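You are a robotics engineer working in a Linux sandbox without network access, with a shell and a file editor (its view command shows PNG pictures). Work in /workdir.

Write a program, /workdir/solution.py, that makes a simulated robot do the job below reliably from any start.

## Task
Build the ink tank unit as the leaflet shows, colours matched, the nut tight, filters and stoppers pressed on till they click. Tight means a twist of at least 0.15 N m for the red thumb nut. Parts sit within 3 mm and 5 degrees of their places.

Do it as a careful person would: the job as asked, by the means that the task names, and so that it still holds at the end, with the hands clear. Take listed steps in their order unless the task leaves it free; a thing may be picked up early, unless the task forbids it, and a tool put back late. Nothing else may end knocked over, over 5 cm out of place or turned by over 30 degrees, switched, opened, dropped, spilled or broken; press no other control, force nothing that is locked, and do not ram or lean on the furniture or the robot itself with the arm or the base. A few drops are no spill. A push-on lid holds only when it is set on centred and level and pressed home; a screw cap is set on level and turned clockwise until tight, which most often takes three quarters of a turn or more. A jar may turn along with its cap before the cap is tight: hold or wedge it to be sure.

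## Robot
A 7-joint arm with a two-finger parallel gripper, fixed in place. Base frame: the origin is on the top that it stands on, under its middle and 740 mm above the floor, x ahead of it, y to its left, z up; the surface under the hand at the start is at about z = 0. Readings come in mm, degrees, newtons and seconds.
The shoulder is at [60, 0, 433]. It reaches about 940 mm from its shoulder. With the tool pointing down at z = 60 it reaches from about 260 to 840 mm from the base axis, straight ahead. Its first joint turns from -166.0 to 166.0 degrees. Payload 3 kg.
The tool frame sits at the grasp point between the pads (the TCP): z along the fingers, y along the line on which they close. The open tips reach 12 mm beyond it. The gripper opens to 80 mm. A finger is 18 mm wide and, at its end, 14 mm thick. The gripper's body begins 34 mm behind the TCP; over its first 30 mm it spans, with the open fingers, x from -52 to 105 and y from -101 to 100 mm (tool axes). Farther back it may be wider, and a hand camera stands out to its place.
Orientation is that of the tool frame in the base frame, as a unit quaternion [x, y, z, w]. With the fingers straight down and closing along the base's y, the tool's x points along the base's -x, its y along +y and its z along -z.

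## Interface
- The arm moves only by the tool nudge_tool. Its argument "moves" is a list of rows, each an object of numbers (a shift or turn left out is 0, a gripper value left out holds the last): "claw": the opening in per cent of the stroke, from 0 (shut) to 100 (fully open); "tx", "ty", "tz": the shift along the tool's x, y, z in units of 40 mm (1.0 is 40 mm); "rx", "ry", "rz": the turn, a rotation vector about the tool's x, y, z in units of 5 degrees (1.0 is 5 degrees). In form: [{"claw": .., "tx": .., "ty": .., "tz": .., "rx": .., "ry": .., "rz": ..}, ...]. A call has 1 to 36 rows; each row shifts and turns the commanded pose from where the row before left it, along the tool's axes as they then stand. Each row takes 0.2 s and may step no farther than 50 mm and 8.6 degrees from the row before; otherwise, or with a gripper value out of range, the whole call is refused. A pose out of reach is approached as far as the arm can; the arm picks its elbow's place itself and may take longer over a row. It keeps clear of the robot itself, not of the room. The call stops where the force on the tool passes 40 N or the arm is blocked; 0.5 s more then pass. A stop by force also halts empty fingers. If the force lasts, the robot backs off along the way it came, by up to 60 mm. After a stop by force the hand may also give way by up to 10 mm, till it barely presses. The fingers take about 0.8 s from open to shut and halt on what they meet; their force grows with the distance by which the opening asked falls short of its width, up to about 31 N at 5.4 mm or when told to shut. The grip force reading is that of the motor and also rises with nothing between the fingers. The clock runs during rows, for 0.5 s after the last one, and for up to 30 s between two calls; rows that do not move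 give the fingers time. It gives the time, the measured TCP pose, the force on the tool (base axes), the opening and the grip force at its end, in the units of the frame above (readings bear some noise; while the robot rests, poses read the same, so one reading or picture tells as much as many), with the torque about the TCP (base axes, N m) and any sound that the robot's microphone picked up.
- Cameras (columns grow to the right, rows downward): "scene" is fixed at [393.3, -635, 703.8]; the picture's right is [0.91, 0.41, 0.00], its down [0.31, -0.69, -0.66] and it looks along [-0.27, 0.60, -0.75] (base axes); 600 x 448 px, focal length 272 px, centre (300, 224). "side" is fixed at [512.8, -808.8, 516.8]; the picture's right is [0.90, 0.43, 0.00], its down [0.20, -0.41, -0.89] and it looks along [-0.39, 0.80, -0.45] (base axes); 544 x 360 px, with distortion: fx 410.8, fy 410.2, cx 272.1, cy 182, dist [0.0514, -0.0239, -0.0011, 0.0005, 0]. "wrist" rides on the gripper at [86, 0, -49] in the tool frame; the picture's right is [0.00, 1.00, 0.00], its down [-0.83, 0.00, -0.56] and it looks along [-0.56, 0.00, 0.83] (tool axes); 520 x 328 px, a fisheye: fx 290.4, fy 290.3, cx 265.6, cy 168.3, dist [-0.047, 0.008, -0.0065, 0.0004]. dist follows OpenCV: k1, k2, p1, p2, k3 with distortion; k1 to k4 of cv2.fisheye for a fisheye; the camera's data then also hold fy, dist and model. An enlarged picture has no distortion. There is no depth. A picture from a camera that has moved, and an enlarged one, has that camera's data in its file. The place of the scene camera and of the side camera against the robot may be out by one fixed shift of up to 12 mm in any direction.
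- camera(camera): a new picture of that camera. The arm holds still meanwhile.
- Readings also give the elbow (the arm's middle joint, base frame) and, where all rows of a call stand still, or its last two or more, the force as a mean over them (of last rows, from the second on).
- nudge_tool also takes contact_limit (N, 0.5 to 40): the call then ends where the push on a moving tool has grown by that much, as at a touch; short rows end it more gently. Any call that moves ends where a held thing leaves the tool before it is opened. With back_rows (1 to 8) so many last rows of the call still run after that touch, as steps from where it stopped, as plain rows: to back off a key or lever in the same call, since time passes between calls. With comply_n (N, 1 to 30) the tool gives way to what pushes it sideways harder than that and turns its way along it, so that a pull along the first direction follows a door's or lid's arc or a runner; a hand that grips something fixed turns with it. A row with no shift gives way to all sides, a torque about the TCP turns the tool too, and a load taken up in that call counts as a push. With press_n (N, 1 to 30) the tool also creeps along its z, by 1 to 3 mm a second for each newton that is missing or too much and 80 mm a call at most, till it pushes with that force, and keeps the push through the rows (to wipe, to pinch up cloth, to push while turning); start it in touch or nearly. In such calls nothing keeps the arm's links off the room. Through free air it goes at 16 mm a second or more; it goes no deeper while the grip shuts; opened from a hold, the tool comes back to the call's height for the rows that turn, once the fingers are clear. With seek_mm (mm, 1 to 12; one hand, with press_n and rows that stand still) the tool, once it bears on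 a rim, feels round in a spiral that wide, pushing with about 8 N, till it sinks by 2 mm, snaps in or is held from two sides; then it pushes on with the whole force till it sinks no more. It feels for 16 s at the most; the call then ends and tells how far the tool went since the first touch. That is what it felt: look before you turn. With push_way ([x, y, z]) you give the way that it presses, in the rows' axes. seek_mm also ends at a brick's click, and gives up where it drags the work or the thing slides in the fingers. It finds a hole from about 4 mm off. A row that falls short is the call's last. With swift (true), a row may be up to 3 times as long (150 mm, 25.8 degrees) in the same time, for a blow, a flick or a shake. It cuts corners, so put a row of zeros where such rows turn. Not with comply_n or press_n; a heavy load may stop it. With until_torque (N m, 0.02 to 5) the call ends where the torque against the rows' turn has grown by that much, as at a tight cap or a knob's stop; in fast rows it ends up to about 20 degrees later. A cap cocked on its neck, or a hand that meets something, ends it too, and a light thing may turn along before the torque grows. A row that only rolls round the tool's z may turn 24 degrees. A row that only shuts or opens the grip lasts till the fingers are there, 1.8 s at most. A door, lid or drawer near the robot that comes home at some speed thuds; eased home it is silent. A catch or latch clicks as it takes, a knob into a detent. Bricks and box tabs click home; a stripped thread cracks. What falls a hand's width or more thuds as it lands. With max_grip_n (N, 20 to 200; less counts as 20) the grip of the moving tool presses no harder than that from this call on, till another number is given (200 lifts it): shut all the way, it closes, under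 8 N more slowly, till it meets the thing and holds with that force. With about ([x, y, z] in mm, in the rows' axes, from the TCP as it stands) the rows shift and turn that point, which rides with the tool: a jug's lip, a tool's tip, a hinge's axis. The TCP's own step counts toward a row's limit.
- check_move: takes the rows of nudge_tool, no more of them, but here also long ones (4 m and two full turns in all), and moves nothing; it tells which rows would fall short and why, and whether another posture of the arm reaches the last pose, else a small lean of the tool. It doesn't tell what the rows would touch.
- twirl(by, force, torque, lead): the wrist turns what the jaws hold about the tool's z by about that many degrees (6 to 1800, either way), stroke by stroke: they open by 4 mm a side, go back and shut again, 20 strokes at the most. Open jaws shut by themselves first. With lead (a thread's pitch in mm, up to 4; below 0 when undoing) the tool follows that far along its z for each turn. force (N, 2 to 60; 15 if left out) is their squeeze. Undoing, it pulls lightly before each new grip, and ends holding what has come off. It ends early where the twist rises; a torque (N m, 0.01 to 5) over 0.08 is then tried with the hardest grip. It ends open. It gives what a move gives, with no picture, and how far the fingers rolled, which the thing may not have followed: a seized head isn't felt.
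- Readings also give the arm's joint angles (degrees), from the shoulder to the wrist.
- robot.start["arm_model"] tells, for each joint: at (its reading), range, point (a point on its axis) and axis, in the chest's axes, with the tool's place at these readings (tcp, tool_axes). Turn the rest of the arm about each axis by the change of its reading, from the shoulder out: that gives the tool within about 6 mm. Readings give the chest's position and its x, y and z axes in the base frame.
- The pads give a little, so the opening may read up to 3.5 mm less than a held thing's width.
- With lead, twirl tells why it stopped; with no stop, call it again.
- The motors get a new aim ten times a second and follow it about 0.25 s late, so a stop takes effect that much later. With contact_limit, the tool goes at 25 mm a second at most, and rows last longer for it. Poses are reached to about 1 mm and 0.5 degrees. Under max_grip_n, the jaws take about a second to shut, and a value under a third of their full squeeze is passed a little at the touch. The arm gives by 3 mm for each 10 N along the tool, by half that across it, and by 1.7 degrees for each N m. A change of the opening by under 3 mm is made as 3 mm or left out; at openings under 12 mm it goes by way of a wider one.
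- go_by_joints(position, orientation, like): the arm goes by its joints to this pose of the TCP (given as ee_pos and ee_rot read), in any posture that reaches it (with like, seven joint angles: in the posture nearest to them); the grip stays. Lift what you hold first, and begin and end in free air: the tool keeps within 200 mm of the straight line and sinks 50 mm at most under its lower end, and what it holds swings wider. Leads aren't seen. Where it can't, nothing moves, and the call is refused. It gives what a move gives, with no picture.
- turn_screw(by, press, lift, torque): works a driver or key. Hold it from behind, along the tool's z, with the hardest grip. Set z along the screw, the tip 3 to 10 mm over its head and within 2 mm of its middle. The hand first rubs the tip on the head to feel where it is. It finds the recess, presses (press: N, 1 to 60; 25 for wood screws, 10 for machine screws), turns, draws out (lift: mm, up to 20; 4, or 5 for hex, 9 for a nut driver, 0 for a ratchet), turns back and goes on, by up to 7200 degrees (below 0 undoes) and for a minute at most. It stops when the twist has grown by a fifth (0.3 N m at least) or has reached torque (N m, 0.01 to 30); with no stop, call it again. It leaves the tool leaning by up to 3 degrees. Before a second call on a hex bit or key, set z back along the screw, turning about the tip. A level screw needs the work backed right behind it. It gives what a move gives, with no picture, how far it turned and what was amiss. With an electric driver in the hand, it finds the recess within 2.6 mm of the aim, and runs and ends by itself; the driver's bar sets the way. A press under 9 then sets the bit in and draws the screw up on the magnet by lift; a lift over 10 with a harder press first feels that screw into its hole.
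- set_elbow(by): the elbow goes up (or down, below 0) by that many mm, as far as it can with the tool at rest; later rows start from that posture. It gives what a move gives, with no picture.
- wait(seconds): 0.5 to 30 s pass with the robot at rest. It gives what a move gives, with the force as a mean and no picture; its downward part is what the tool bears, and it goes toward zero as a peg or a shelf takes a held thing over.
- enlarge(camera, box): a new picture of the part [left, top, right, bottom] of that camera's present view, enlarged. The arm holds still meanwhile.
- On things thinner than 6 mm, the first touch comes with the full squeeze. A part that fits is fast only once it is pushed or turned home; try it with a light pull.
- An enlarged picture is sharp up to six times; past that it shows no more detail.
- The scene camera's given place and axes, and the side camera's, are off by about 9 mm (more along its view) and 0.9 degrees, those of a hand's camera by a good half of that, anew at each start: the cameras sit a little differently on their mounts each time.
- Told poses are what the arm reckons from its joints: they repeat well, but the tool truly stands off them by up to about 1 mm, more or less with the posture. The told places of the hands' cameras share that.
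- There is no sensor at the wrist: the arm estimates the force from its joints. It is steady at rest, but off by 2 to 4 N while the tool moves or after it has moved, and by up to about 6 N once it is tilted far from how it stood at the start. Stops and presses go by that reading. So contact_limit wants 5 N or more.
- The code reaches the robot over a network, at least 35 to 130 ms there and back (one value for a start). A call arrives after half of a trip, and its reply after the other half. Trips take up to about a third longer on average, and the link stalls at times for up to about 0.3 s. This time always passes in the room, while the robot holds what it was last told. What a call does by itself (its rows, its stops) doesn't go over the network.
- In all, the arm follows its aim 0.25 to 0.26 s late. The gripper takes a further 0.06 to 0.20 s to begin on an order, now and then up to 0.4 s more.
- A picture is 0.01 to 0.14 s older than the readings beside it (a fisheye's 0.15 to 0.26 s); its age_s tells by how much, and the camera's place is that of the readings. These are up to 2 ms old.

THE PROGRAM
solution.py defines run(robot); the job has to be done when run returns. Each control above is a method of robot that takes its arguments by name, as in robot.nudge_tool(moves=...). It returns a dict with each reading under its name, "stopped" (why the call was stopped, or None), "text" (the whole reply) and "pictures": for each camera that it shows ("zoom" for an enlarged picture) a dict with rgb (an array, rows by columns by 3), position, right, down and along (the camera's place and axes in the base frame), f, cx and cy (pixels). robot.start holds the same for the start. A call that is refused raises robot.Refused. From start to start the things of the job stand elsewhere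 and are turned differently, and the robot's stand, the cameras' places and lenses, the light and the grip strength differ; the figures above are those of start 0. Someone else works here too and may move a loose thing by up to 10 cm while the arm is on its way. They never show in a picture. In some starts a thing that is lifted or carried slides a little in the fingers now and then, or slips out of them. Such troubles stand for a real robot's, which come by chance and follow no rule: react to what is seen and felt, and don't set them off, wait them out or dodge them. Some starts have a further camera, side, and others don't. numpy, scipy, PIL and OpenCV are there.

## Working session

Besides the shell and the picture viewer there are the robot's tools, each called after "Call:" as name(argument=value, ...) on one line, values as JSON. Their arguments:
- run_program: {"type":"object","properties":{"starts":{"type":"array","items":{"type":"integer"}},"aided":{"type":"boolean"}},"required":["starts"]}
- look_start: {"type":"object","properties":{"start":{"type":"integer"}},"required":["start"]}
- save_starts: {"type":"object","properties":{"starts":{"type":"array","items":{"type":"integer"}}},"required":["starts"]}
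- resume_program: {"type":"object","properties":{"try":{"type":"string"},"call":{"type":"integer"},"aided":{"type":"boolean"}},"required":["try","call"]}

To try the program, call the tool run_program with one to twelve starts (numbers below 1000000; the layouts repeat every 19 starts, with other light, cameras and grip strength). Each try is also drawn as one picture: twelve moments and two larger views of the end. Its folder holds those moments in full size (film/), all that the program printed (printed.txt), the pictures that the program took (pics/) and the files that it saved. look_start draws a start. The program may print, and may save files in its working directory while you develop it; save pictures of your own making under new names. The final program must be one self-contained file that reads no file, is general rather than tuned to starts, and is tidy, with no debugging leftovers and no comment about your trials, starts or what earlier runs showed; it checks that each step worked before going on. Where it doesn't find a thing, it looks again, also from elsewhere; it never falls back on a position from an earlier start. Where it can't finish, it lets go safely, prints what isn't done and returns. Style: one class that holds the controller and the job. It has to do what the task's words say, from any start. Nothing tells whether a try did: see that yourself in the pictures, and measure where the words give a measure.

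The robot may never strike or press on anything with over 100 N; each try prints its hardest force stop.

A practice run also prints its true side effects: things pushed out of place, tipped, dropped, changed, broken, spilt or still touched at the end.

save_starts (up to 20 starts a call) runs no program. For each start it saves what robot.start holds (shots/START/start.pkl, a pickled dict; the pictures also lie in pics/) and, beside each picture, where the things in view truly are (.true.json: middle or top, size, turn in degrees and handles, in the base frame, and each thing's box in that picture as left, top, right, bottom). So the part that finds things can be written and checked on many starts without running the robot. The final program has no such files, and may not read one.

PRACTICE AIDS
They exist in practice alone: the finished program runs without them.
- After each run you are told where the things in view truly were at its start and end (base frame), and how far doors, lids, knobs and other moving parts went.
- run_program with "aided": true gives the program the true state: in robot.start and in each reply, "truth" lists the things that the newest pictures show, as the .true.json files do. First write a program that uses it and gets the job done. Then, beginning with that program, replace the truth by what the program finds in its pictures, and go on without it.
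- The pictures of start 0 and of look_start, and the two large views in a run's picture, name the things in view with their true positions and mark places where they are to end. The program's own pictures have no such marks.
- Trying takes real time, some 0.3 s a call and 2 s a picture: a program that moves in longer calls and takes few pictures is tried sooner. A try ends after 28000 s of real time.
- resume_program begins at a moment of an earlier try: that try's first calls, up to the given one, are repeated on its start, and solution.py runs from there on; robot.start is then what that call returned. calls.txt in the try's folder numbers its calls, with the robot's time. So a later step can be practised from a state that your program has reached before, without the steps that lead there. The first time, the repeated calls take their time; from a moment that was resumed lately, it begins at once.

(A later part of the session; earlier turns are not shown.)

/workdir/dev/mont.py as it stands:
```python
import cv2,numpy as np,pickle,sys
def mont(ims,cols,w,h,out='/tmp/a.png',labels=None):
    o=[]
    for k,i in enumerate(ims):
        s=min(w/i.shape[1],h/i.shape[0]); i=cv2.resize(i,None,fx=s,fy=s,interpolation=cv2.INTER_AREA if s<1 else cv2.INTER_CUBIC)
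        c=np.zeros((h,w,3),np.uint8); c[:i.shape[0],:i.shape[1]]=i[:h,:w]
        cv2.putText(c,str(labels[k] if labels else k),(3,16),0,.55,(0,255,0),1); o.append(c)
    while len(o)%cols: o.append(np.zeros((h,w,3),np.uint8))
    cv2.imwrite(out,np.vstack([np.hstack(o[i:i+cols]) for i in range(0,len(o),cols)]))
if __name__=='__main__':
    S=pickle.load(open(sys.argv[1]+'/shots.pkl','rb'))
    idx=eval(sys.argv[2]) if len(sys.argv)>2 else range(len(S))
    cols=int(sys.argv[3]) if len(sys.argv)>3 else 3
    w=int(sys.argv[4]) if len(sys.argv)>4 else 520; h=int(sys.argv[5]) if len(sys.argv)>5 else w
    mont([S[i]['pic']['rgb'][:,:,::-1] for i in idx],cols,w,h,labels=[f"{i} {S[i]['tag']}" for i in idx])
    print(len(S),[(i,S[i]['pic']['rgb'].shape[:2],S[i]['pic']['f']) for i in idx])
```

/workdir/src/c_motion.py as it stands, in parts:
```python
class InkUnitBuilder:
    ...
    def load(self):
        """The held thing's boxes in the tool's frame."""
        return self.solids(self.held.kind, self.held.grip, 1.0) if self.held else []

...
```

Call:
run_program(starts=[20,21,22,23,25,26,27,28,29], aided=true)

```text
start 20: the program ran to its end; ended at 131 s after 96 calls; force stops 0; side effects: none; picture: runs/015_start20/film.png
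truly, at the start (base frame, mm): ink tank holder middle [500.0, 216.0, 53.0], turned 0.0 degrees; cyan ink tank middle [310.0, 219.0, 48.0], turned 0.0 degrees; magenta ink tank middle [287.0, 294.0, 48.0], turned -70.0 degrees; yellow ink tank middle [248.0, 191.0, 48.0], turned -162.0 degrees; black ink tank middle [478.0, 319.0, 42.0], turned 170.0 degrees; clamp bar middle [190.0, 236.0, 19.0], turned 90.0 degrees; cyan stopper middle [785.0, 27.0, 8.0], turned -115.0 degrees; cyan air filter middle [814.0, 286.0, 15.0], turned 82.0 degrees; magenta stopper middle [716.0, -9.0, 8.0], turned 46.0 degrees; magenta air filter middle [799.0, 361.0, 15.0], turned 14.0 degrees; yellow stopper middle [723.0, 197.0, 14.0], turned -159.0 degrees; yellow air filter middle [691.0, 311.0, 15.0], turned -110.0 degrees; black stopper middle [702.0, 38.0, 8.0], turned -112.0 degrees; black air filter middle [833.0, 322.0, 15.0], turned 61.0 degrees; red thumb nut middle [792.0, 222.0, 14.0], turned -178.0 degrees; ink unit leaflet middle [500.0, 536.0, 133.0], turned 0.0 degrees
truly, at the end (base frame, mm): ink tank holder middle [500.0, 216.0, 53.0], turned 0.0 degrees; cyan ink tank middle [310.0, 219.0, 48.0], turned 0.0 degrees; magenta ink tank middle [287.0, 294.0, 48.0], turned -70.0 degrees; yellow ink tank middle [248.0, 191.0, 48.0], turned -162.0 degrees; black ink tank middle [478.0, 319.0, 42.0], turned 170.0 degrees; clamp bar middle [190.0, 236.0, 19.0], turned 90.0 degrees; cyan stopper middle [785.0, 27.0, 8.0], turned -115.0 degrees; cyan air filter middle [814.0, 286.0, 15.0], turned 82.0 degrees; magenta stopper middle [716.0, -9.0, 8.0], turned 46.0 degrees; magenta air filter middle [799.0, 361.0, 15.0], turned 14.0 degrees; yellow stopper middle [723.0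, 197.0, 14.0], turned -159.0 degrees; yellow air filter middle [691.0, 311.0, 15.0], turned -110.0 degrees; black stopper middle [702.0, 38.0, 8.0], turned -112.0 degrees; black air filter middle [833.0, 322.0, 15.0], turned 61.0 degrees; red thumb nut middle [792.0, 222.0, 14.0], turned -178.0 degrees; ink fittings tray middle [790.0, 256.0, 8.0], turned 0.0 degrees
time 130.6

start 21: the program ran to its end; ended at 167 s after 121 calls; force stops 0; side effects: none; picture: runs/015_start21/film.png
truly, at the start (base frame, mm): ink tank holder middle [266.0, 50.0, 53.0], turned -90.0 degrees; cyan ink tank middle [269.0, 240.0, 48.0], turned -90.0 degrees; magenta ink tank middle [405.0, 140.0, 42.0], turned 98.0 degrees; yellow ink tank middle [195.0, 240.0, 48.0], turned -90.0 degrees; black ink tank middle [416.0, 239.0, 48.0], turned -43.0 degrees; clamp bar middle [286.0, 360.0, 19.0], turned 0.0 degrees; cyan stopper middle [214.0, -397.0, 8.0], turned -165.0 degrees; cyan air filter middle [364.0, -244.0, 15.0], turned -136.0 degrees; magenta stopper middle [21.0, -161.0, 8.0], turned 16.0 degrees; magenta air filter middle [285.0, -231.0, 15.0], turned 62.0 degrees; yellow stopper middle [229.0, -326.0, 14.0], turned -11.0 degrees; yellow air filter middle [361.0, 17.0, 9.0], turned 10.0 degrees; black stopper middle [174.0, -173.0, 14.0], turned -16.0 degrees; black air filter middle [419.0, -232.0, 15.0], turned 64.0 degrees; red thumb nut middle [363.0, -299.0, 14.0], turned 19.0 degrees; ink fittings tray middle [303.0, -235.0, 8.0], turned -89.0 degrees
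truly, at the end (base frame, mm): ink tank holder middle [266.0, 50.0, 53.0], turned -90.0 degrees; cyan ink tank middle [269.0, 240.0, 48.0], turned -90.0 degrees; magenta ink tank middle [405.0, 140.0, 42.0], turned 98.0 degrees; yellow ink tank middle [195.0, 240.0, 48.0], turned -90.0 degrees; black ink tank middle [416.0, 239.0, 48.0], turned -43.0 degrees; clamp bar middle [286.0, 360.0, 19.0], turned 0.0 degrees; cyan stopper middle [214.0, -397.0, 8.0], turned -165.0 degrees; cyan air filter middle [364.0, -244.0, 15.0], turned -136.0 degrees; magenta stopper middle [21.0, -161.0, 8.0], turned 16.0 degrees; magenta air filter middle [285.0, -231.0, 15.0], turned 62.0 degrees; yellow stopper middle [229.0, -326.0, 14.0], turned -11.0 degrees; yellow air filter middle [361.0, 17.0, 9.0], turned 10.0 degrees; black stopper middle [174.0, -173.0, 14.0], turned -16.0 degrees; black air filter middle [419.0, -232.0, 15.0], turned 64.0 degrees; red thumb nut middle [363.0, -299.0, 14.0], turned 19.0 degrees; ink fittings tray middle [303.0, -235.0, 8.0], turned -89.0 degrees
time 167.1

start 22: the program ran to its end; ended at 156 s after 118 calls; force stops 0; side effects: none; picture: runs/015_start22/film.png
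truly, at the start (base frame, mm): ink tank holder middle [266.0, 150.0, 53.0], turned -90.0 degrees; cyan ink tank middle [257.0, 394.0, 48.0], turned 86.0 degrees; magenta ink tank middle [379.0, 354.0, 48.0], turned 139.0 degrees; yellow ink tank middle [195.0, 340.0, 48.0], turned -90.0 degrees; black ink tank middle [408.0, 104.0, 42.0], turned 63.0 degrees; clamp bar middle [286.0, 460.0, 19.0], turned 0.0 degrees; cyan stopper middle [182.0, -311.0, 8.0], turned -151.0 degrees; cyan air filter middle [430.0, -82.0, 14.0], turned -161.0 degrees; magenta stopper middle [181.0, -251.0, 14.0], turned -16.0 degrees; magenta air filter middle [387.0, -103.0, 14.0], turned -41.0 degrees; yellow stopper middle [90.0, -270.0, 8.0], turned -132.0 degrees; yellow air filter middle [388.0, -16.0, 14.0], turned 155.0 degrees; black stopper middle [246.0, -226.0, 14.0], turned -14.0 degrees; black air filter middle [306.0, -270.0, 14.0], turned -124.0 degrees; red thumb nut middle [379.0, -177.0, 14.0], turned 168.0 degrees; ink fittings tray middle [306.0, -140.0, 8.0], turned -90.0 degrees
truly, at the end (base frame, mm): ink tank holder middle [266.0, 150.0, 53.0], turned -90.0 degrees; cyan ink tank middle [257.0, 394.0, 48.0], turned 86.0 degrees; magenta ink tank middle [379.0, 354.0, 48.0], turned 139.0 degrees; yellow ink tank middle [195.0, 340.0, 48.0], turned -90.0 degrees; black ink tank middle [408.0, 104.0, 42.0], turned 63.0 degrees; clamp bar middle [286.0, 460.0, 19.0], turned 0.0 degrees; cyan stopper middle [182.0, -311.0, 8.0], turned -151.0 degrees; cyan air filter middle [430.0, -82.0, 14.0], turned -161.0 degrees; magenta stopper middle [181.0, -251.0, 14.0], turned -16.0 degrees; magenta air filter middle [387.0, -103.0, 14.0], turned -41.0 degrees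; yellow stopper middle [90.0, -270.0, 8.0], turned -132.0 degrees; yellow air filter middle [388.0, -16.0, 14.0], turned 155.0 degrees; black stopper middle [246.0, -226.0, 14.0], turned -14.0 degrees; black air filter middle [306.0, -270.0, 14.0], turned -124.0 degrees; red thumb nut middle [379.0, -177.0, 14.0], turned 168.0 degrees; ink fittings tray middle [306.0, -140.0, 8.0], turned -90.0 degrees
time 156.3

start 23: the program ran to its end; ended at 140 s after 105 calls; force stops 0; side effects: none; picture: runs/015_start23/film.png
truly, at the start (base frame, mm): ink tank holder middle [400.0, 266.0, 53.0], turned 0.0 degrees; cyan ink tank middle [210.0, 269.0, 48.0], turned 0.0 degrees; magenta ink tank middle [436.0, 374.0, 42.0], turned -108.0 degrees; yellow ink tank middle [210.0, 195.0, 48.0], turned 0.0 degrees; black ink tank middle [332.0, 382.0, 42.0], turned -172.0 degrees; clamp bar middle [90.0, 286.0, 19.0], turned 90.0 degrees; cyan stopper middle [746.0, 249.0, 14.0], turned 91.0 degrees; cyan air filter middle [738.0, 297.0, 15.0], turned -107.0 degrees; magenta stopper middle [603.0, 75.0, 8.0], turned 118.0 degrees; magenta air filter middle [750.0, 384.0, 15.0], turned 86.0 degrees; yellow stopper middle [684.0, 179.0, 14.0], turned -147.0 degrees; yellow air filter middle [409.0, 448.0, 9.0], turned 60.0 degrees; black stopper middle [689.0, 235.0, 14.0], turned -86.0 degrees; black air filter middle [714.0, 343.0, 15.0], turned -12.0 degrees; red thumb nut middle [638.0, 298.0, 14.0], turned 140.0 degrees; ink unit leaflet middle [400.0, 586.0, 133.0], turned 0.0 degrees
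truly, at the end (base frame, mm): ink tank holder middle [400.0, 266.0, 53.0], turned 0.0 degrees; cyan ink tank middle [210.0, 269.0, 48.0], turned 0.0 degrees; magenta ink tank middle [436.0, 374.0, 42.0], turned -108.0 degrees; yellow ink tank middle [210.0, 195.0, 48.0], turned 0.0 degrees; black ink tank middle [332.0, 382.0, 42.0], turned -172.0 degrees; clamp bar middle [90.0, 286.0, 19.0], turned 90.0 degrees; cyan stopper middle [746.0, 249.0, 14.0], turned 91.0 degrees; cyan air filter middle [738.0, 297.0, 15.0], turned -107.0 degrees; magenta stopper middle [603.0, 75.0, 8.0], turned 118.0 degrees; magenta air filter middle [750.0, 384.0, 15.0], turned 86.0 degrees; yellow stopper middle [684.0, 179.0, 14.0], turned -147.0 degrees; yellow air filter middle [409.0, 448.0, 9.0], turned 60.0 degrees; black stopper middle [689.0, 235.0, 14.0], turned -86.0 degrees; black air filter middle [714.0, 343.0, 15.0], turned -12.0 degrees; red thumb nut middle [638.0, 298.0, 14.0], turned 140.0 degrees; ink fittings tray middle [698.0, 307.0, 8.0], turned 3.0 degrees
time 140.2

start 25: the program ran to its end; ended at 159 s after 119 calls; force stops 0; side effects: none; picture: runs/015_start25/film.png
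truly, at the start (base frame, mm): ink tank holder middle [266.0, 50.0, 53.0], turned -90.0 degrees; cyan ink tank middle [247.0, 296.0, 48.0], turned 81.0 degrees; magenta ink tank middle [415.0, 69.0, 42.0], turned -126.0 degrees; yellow ink tank middle [195.0, 240.0, 48.0], turned -90.0 degrees; black ink tank middle [371.0, 142.0, 42.0], turned 99.0 degrees; clamp bar middle [286.0, 360.0, 19.0], turned 0.0 degrees; cyan stopper middle [232.0, -395.0, 9.0], turned -91.0 degrees; cyan air filter middle [379.0, -259.0, 15.0], turned -39.0 degrees; magenta stopper middle [58.0, -204.0, 8.0], turned -102.0 degrees; magenta air filter middle [366.0, -300.0, 15.0], turned 5.0 degrees; yellow stopper middle [1.0, -199.0, 8.0], turned -149.0 degrees; yellow air filter middle [407.0, -19.0, 9.0], turned -98.0 degrees; black stopper middle [174.0, -320.0, 14.0], turned -78.0 degrees; black air filter middle [319.0, -288.0, 15.0], turned 143.0 degrees; red thumb nut middle [382.0, -218.0, 14.0], turned 23.0 degrees; ink fittings tray middle [306.0, -240.0, 8.0], turned -90.0 degrees
truly, at the end (base frame, mm): ink tank holder middle [266.0, 50.0, 53.0], turned -90.0 degrees; cyan ink tank middle [247.0, 296.0, 48.0], turned 81.0 degrees; magenta ink tank middle [415.0, 69.0, 42.0], turned -126.0 degrees; yellow ink tank middle [195.0, 240.0, 48.0], turned -90.0 degrees; black ink tank middle [371.0, 142.0, 42.0], turned 99.0 degrees; clamp bar middle [286.0, 360.0, 19.0], turned 0.0 degrees; cyan stopper middle [232.0, -395.0, 9.0], turned -91.0 degrees; cyan air filter middle [379.0, -259.0, 15.0], turned -39.0 degrees; magenta stopper middle [58.0, -204.0, 8.0], turned -102.0 degrees; magenta air filter middle [366.0, -300.0, 15.0], turned 5.0 degrees; yellow stopper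 middle [1.0, -199.0, 8.0], turned -149.0 degrees; yellow air filter middle [407.0, -19.0, 9.0], turned -98.0 degrees; black stopper middle [174.0, -320.0, 14.0], turned -78.0 degrees; black air filter middle [319.0, -288.0, 15.0], turned 143.0 degrees; red thumb nut middle [382.0, -218.0, 14.0], turned 23.0 degrees; ink fittings tray middle [306.0, -240.0, 8.0], turned -90.0 degrees
time 159.4

start 26: the program ran to its end; ended at 159 s after 117 calls; force stops 0; side effects: none; picture: runs/015_start26/film.png
truly, at the start (base frame, mm): ink tank holder middle [266.0, 50.0, 53.0], turned -90.0 degrees; cyan ink tank middle [269.0, 240.0, 48.0], turned -90.0 degrees; magenta ink tank middle [352.0, 257.0, 48.0], turned -92.0 degrees; yellow ink tank middle [229.0, 300.0, 48.0], turned 81.0 degrees; black ink tank middle [370.0, 45.0, 42.0], turned -82.0 degrees; clamp bar middle [286.0, 360.0, 19.0], turned 0.0 degrees; cyan stopper middle [169.0, -410.0, 8.0], turned -129.0 degrees; cyan air filter middle [327.0, -331.0, 15.0], turned 68.0 degrees; magenta stopper middle [229.0, -412.0, 8.0], turned -33.0 degrees; magenta air filter middle [361.0, -211.0, 15.0], turned 105.0 degrees; yellow stopper middle [79.0, -207.0, 8.0], turned 63.0 degrees; yellow air filter middle [401.0, -9.0, 9.0], turned 161.0 degrees; black stopper middle [248.0, -357.0, 14.0], turned -79.0 degrees; black air filter middle [413.0, -263.0, 15.0], turned -81.0 degrees; red thumb nut middle [306.0, -403.0, 8.0], turned 155.0 degrees; ink unit leaflet middle [586.0, 50.0, 133.0], turned -90.0 degrees
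truly, at the end (base frame, mm): ink tank holder middle [266.0, 50.0, 53.0], turned -90.0 degrees; cyan ink tank middle [269.0, 240.0, 48.0], turned -90.0 degrees; magenta ink tank middle [352.0, 257.0, 48.0], turned -92.0 degrees; yellow ink tank middle [229.0, 300.0, 48.0], turned 81.0 degrees; black ink tank middle [370.0, 45.0, 42.0], turned -82.0 degrees; clamp bar middle [286.0, 360.0, 19.0], turned 0.0 degrees; cyan stopper middle [169.0, -410.0, 8.0], turned -129.0 degrees; cyan air filter middle [327.0, -331.0, 15.0], turned 68.0 degrees; magenta stopper middle [229.0, -412.0, 8.0], turned -33.0 degrees; magenta air filter middle [361.0, -211.0, 15.0], turned 105.0 degrees; black stopper middle [248.0, -357.0, 14.0], turned -79.0 degrees; black air filter middle [413.0, -263.0, 15.0], turned -81.0 degrees; red thumb nut middle [306.0, -403.0, 8.0], turned 155.0 degrees; ink fittings tray middle [306.0, -240.0, 8.0], turned -90.0 degrees
time 159.1

start 27: the program ran to its end; ended at 170 s after 118 calls; force stops 0; side effects: none; picture: runs/015_start27/film.png
truly, at the start (base frame, mm): ink tank holder middle [266.0, 50.0, 53.0], turned -90.0 degrees; cyan ink tank middle [269.0, 240.0, 48.0], turned -90.0 degrees; magenta ink tank middle [411.0, -32.0, 42.0], turned -129.0 degrees; yellow ink tank middle [195.0, 240.0, 48.0], turned -90.0 degrees; black ink tank middle [397.0, 101.0, 42.0], turned 127.0 degrees; clamp bar middle [286.0, 360.0, 19.0], turned 0.0 degrees; cyan stopper middle [241.0, -250.0, 14.0], turned 42.0 degrees; cyan air filter middle [298.0, -218.0, 14.0], turned -81.0 degrees; magenta stopper middle [79.0, -407.0, 8.0], turned 91.0 degrees; magenta air filter middle [363.0, -355.0, 15.0], turned 53.0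 degrees; yellow stopper middle [139.0, -215.0, 8.0], turned -103.0 degrees; yellow air filter middle [362.0, 29.0, 9.0], turned -18.0 degrees; black stopper middle [15.0, -313.0, 8.0], turned -53.0 degrees; black air filter middle [399.0, -232.0, 15.0], turned -54.0 degrees; red thumb nut middle [320.0, -307.0, 14.0], turned -122.0 degrees; ink fittings tray middle [306.0, -240.0, 8.0], turned -90.0 degrees
truly, at the end (base frame, mm): ink tank holder middle [266.0, 50.0, 53.0], turned -90.0 degrees; cyan ink tank middle [269.0, 240.0, 48.0], turned -90.0 degrees; magenta ink tank middle [411.0, -32.0, 42.0], turned -129.0 degrees; yellow ink tank middle [195.0, 240.0, 48.0], turned -90.0 degrees; black ink tank middle [397.0, 101.0, 42.0], turned 127.0 degrees; clamp bar middle [286.0, 360.0, 19.0], turned 0.0 degrees; cyan stopper middle [241.0, -250.0, 14.0], turned 42.0 degrees; cyan air filter middle [298.0, -218.0, 14.0], turned -81.0 degrees; magenta stopper middle [79.0, -407.0, 8.0], turned 91.0 degrees; magenta air filter middle [363.0, -355.0, 15.0], turned 53.0 degrees; yellow stopper middle [139.0, -215.0, 8.0], turned -103.0 degrees; yellow air filter middle [362.0, 29.0, 9.0], turned -18.0 degrees; black stopper middle [15.0, -313.0, 8.0], turned -53.0 degrees; black air filter middle [399.0, -232.0, 15.0], turned -54.0 degrees; red thumb nut middle [320.0, -307.0, 14.0], turned -122.0 degrees; ink fittings tray middle [306.0, -240.0, 8.0], turned -90.0 degrees
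time 170.3

start 28: the program ran to its end; ended at 149 s after 105 calls; force stops 0; side effects: none; picture: runs/015_start28/film.png
truly, at the start (base frame, mm): ink tank holder middle [450.0, 266.0, 53.0], turned 0.0 degrees; cyan ink tank middle [196.0, 207.0, 48.0], turned -76.0 degrees; magenta ink tank middle [487.0, 429.0, 42.0], turned -54.0 degrees; yellow ink tank middle [260.0, 195.0, 48.0], turned 0.0 degrees; black ink tank middle [376.0, 380.0, 42.0], turned -68.0 degrees; clamp bar middle [140.0, 286.0, 19.0], turned 90.0 degrees; cyan stopper middle [690.0, 86.0, 8.0], turned 171.0 degrees; cyan air filter middle [676.0, 273.0, 15.0], turned -145.0 degrees; magenta stopper middle [687.0, 13.0, 8.0], turned 72.0 degrees; magenta air filter middle [711.0, 399.0, 15.0], turned 100.0 degrees; yellow stopper middle [825.0, 132.0, 8.0], turned -149.0 degrees; yellow air filter middle [631.0, 355.0, 15.0], turned 91.0 degrees; black stopper middle [735.0, 178.0, 14.0], turned 152.0 degrees; black air filter middle [786.0, 390.0, 15.0], turned 12.0 degrees; red thumb nut middle [778.0, 311.0, 14.0], turned -5.0 degrees
truly, at the end (base frame, mm): ink tank holder middle [450.0, 266.0, 53.0], turned 0.0 degrees; cyan ink tank middle [196.0, 207.0, 48.0], turned -76.0 degrees; magenta ink tank middle [487.0, 429.0, 42.0], turned -54.0 degrees; yellow ink tank middle [260.0, 195.0, 48.0], turned 0.0 degrees; black ink tank middle [376.0, 380.0, 42.0], turned -68.0 degrees; clamp bar middle [140.0, 286.0, 19.0], turned 90.0 degrees; cyan stopper middle [690.0, 86.0, 8.0], turned 171.0 degrees; cyan air filter middle [676.0, 273.0, 15.0], turned -145.0 degrees; magenta stopper middle [687.0, 13.0, 8.0], turned 72.0 degrees; magenta air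 filter middle [711.0, 399.0, 15.0], turned 100.0 degrees; yellow stopper middle [825.0, 132.0, 8.0], turned -149.0 degrees; yellow air filter middle [631.0, 355.0, 15.0], turned 91.0 degrees; black stopper middle [735.0, 178.0, 14.0], turned 152.0 degrees; black air filter middle [786.0, 390.0, 15.0], turned 12.0 degrees; red thumb nut middle [778.0, 311.0, 14.0], turned -5.0 degrees; ink fittings tray middle [740.0, 306.0, 8.0], turned 0.0 degrees
time 149.0

start 29: the program ran to its end; ended at 155 s after 114 calls; force stops 0; side effects: none; picture: runs/015_start29/film.png
truly, at the start (base frame, mm): ink tank holder middle [266.0, 250.0, 53.0], turned -90.0 degrees; cyan ink tank middle [269.0, 440.0, 48.0], turned -90.0 degrees; magenta ink tank middle [387.0, 238.0, 42.0], turned 72.0 degrees; yellow ink tank middle [195.0, 440.0, 48.0], turned -90.0 degrees; black ink tank middle [343.0, 440.0, 48.0], turned -90.0 degrees; clamp bar middle [286.0, 560.0, 19.0], turned 0.0 degrees; cyan stopper middle [226.0, -132.0, 14.0], turned 170.0 degrees; cyan air filter middle [306.0, -191.0, 15.0], turned -128.0 degrees; magenta stopper middle [234.0, -3.0, 14.0], turned -145.0 degrees; magenta air filter middle [317.0, -152.0, 14.0], turned 71.0 degrees; yellow air filter middle [388.0, 311.0, 9.0], turned -95.0 degrees; black stopper middle [229.0, -196.0, 15.0], turned 91.0 degrees; black air filter middle [264.0, -134.0, 15.0], turned 92.0 degrees; red thumb nut middle [338.0, -51.0, 14.0], turned -118.0 degrees; ink unit leaflet middle [586.0, 250.0, 133.0], turned -90.0 degrees; ink fittings tray middle [302.0, -65.0, 8.0], turned -92.0 degrees
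truly, at the end (base frame, mm): ink tank holder middle [266.0, 250.0, 53.0], turned -90.0 degrees; cyan ink tank middle [269.0, 440.0, 48.0], turned -90.0 degrees; magenta ink tank middle [387.0, 238.0, 42.0], turned 72.0 degrees; yellow ink tank middle [195.0, 440.0, 48.0], turned -90.0 degrees; black ink tank middle [343.0, 440.0, 48.0], turned -90.0 degrees; clamp bar middle [286.0, 560.0, 19.0], turned 0.0 degrees; cyan stopper middle [226.0, -132.0, 14.0], turned 170.0 degrees; cyan air filter middle [306.0, -191.0, 15.0], turned -128.0 degrees; magenta stopper middle [234.0, -3.0, 14.0], turned -145.0 degrees; magenta air filter middle [317.0, -152.0, 14.0], turned 71.0 degrees; yellow stopper middle [169.0, 11.0, 14.0], turned -57.0 degrees; yellow air filter middle [388.0, 311.0, 9.0], turned -95.0 degrees; black stopper middle [229.0, -196.0, 15.0], turned 91.0 degrees; black air filter middle [264.0, -134.0, 15.0], turned 92.0 degrees; red thumb nut middle [338.0, -51.0, 14.0], turned -118.0 degrees; ink fittings tray middle [302.0, -65.0, 8.0], turned -92.0 degrees
time 155.4
```

```bash
cd /workdir; python3 - <<'E'
import sys,pickle,glob
sys.path.insert(0,'/workdir/dev')
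from mont import mont
ims=[];lab=[]
for r in sorted(glob.glob('runs/015*'))+['runs/014_start5']:
    V=pickle.load(open(r+'/views.pkl','rb'))[0]
    for tag in ('ring','black stopper','black filter','black tank','clamp bar'):
        vs=[v for v in V if v.tag==tag]
        for v in vs[:1]: ims.append(v.rgb[:,:,::-1]); lab.append(r[-2:]+tag)
mont(ims,10,200,200,labels=lab)
E
```

```text
(no output)
```

View /tmp/a.png

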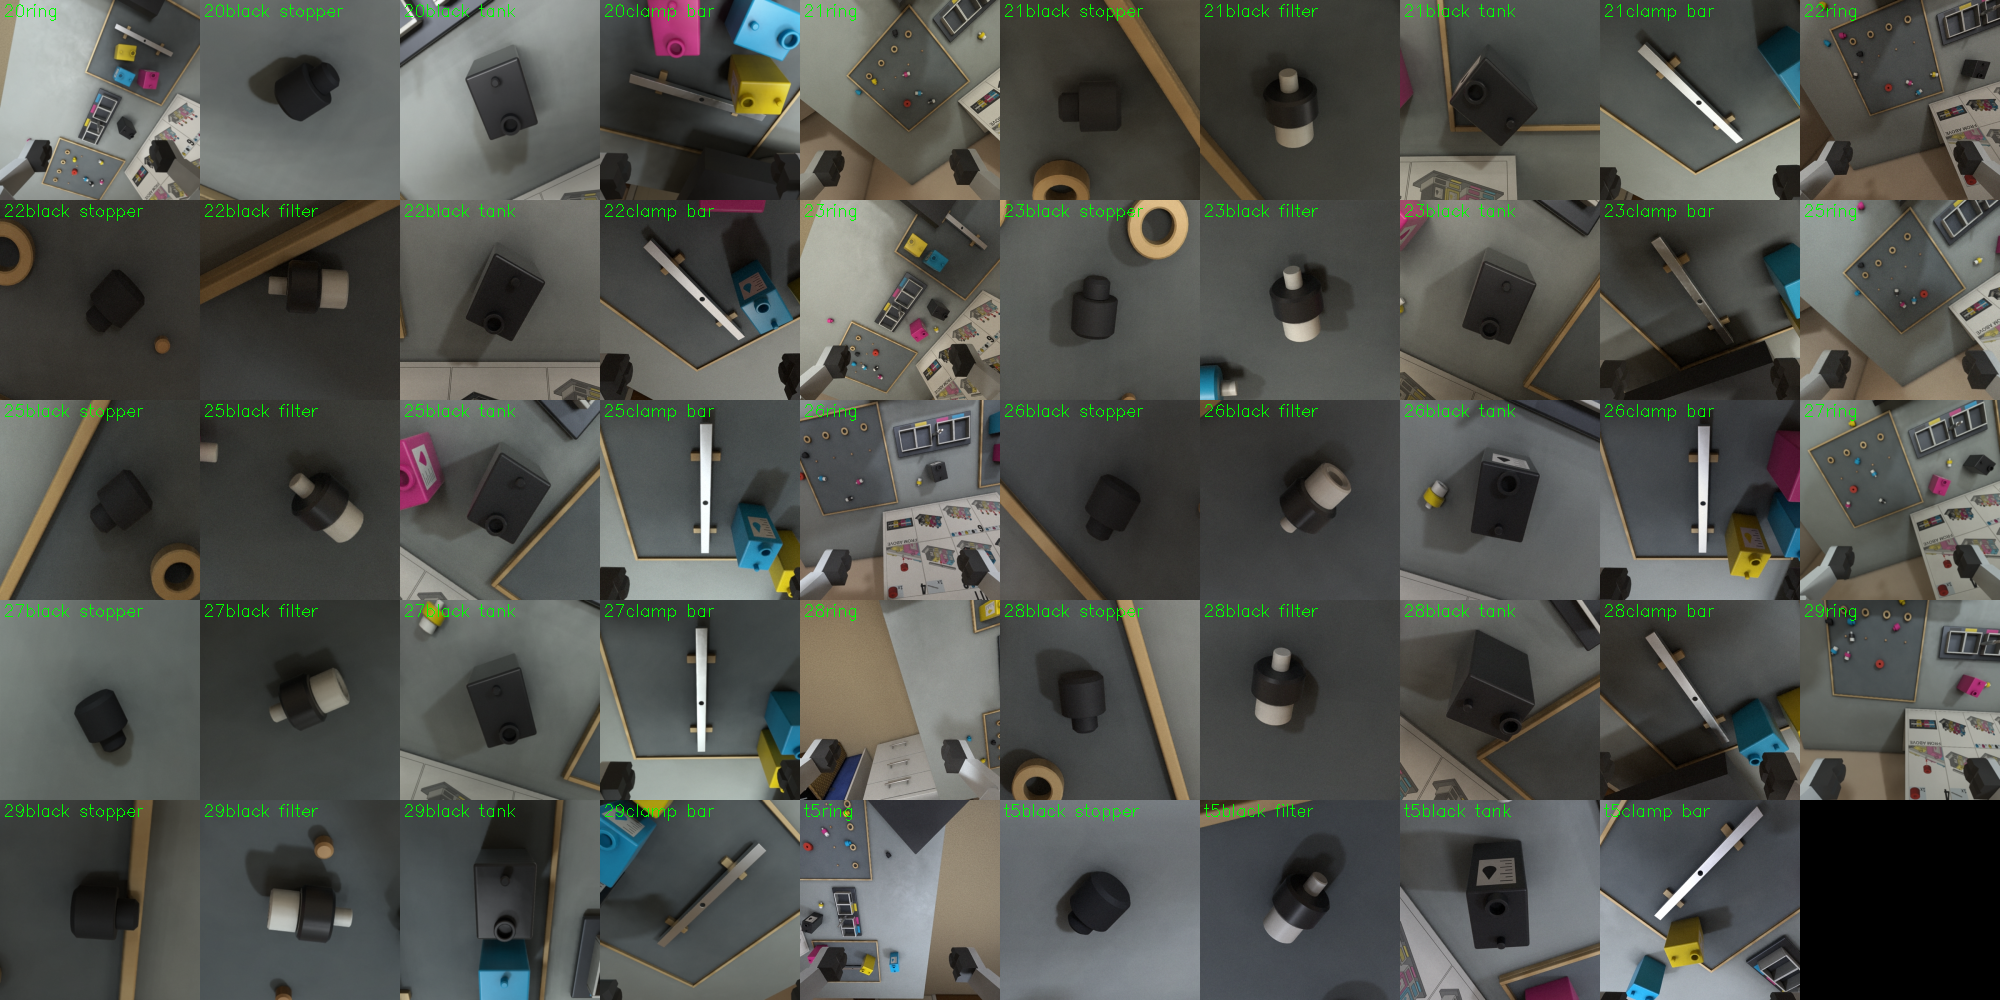

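```bash
cd /workdir; python3 - <<'E'
import sys,pickle,glob,numpy as np,cv2
sys.path.insert(0,'/workdir/dev')
from mont import mont
ims=[]
for r in sorted(glob.glob('runs/01[45]*')):
    V=pickle.load(open(r+'/views.pkl','rb'))[0]
    Hh=np.zeros((400,400));C=np.zeros((400,400,3))
    def ch(v):
        l=np.log(cv2.GaussianBlur(v.rgb.astype(np.float32),(0,0),1)+10)
        return np.stack([(l[...,0]-l[...,1])/2**.5,(l[...,0]+l[...,1]-2*l[...,2])/6**.5],-1).reshape(-1,2)
    cast=np.median(np.vstack([ch(v) for v in V if v.tag=='cal']),0); print(r,cast)
    for v in V:
        c=ch(v)-cast; i=np.clip((c*120+200).astype(int),0,399)
        np.add.at(Hh,(399-i[:,1],i[:,0]),1); np.add.at(C,(399-i[:,1],i[:,0]),v.rgb.reshape(-1,3))
    col=C/np.maximum(Hh,1)[...,None]; col=col/np.maximum(col.max(2,keepdims=True),1)*255
    im=(col*np.clip(np.log(Hh+1)/6,0,1)[...,None]).astype(np.uint8)[:,:,::-1].copy()
    for rr in (.25,.5,1): cv2.circle(im,(200,200),int(rr*120),(80,80,80))
    ims.append(im)
mont(ims,4,400,400)
E
```

```text
runs/014_start0 [-0.00673389  0.00056648]
runs/014_start5 [-0.02454026 -0.042584  ]
runs/015_start20 [-0.02233142  0.00083045]
runs/015_start21 [-0.00382188  0.06800793]
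runs/015_start22 [0.0111105  0.05236451]
runs/015_start23 [0.00858784 0.06476019]
runs/015_start25 [-0.0194678   0.01446461]
runs/015_start26 [-0.00936503 -0.00870516]
runs/015_start27 [-0.02752392  0.01639221]
runs/015_start28 [-0.00234707  0.0255416 ]
runs/015_start29 [-0.03108414 -0.00171658]
```

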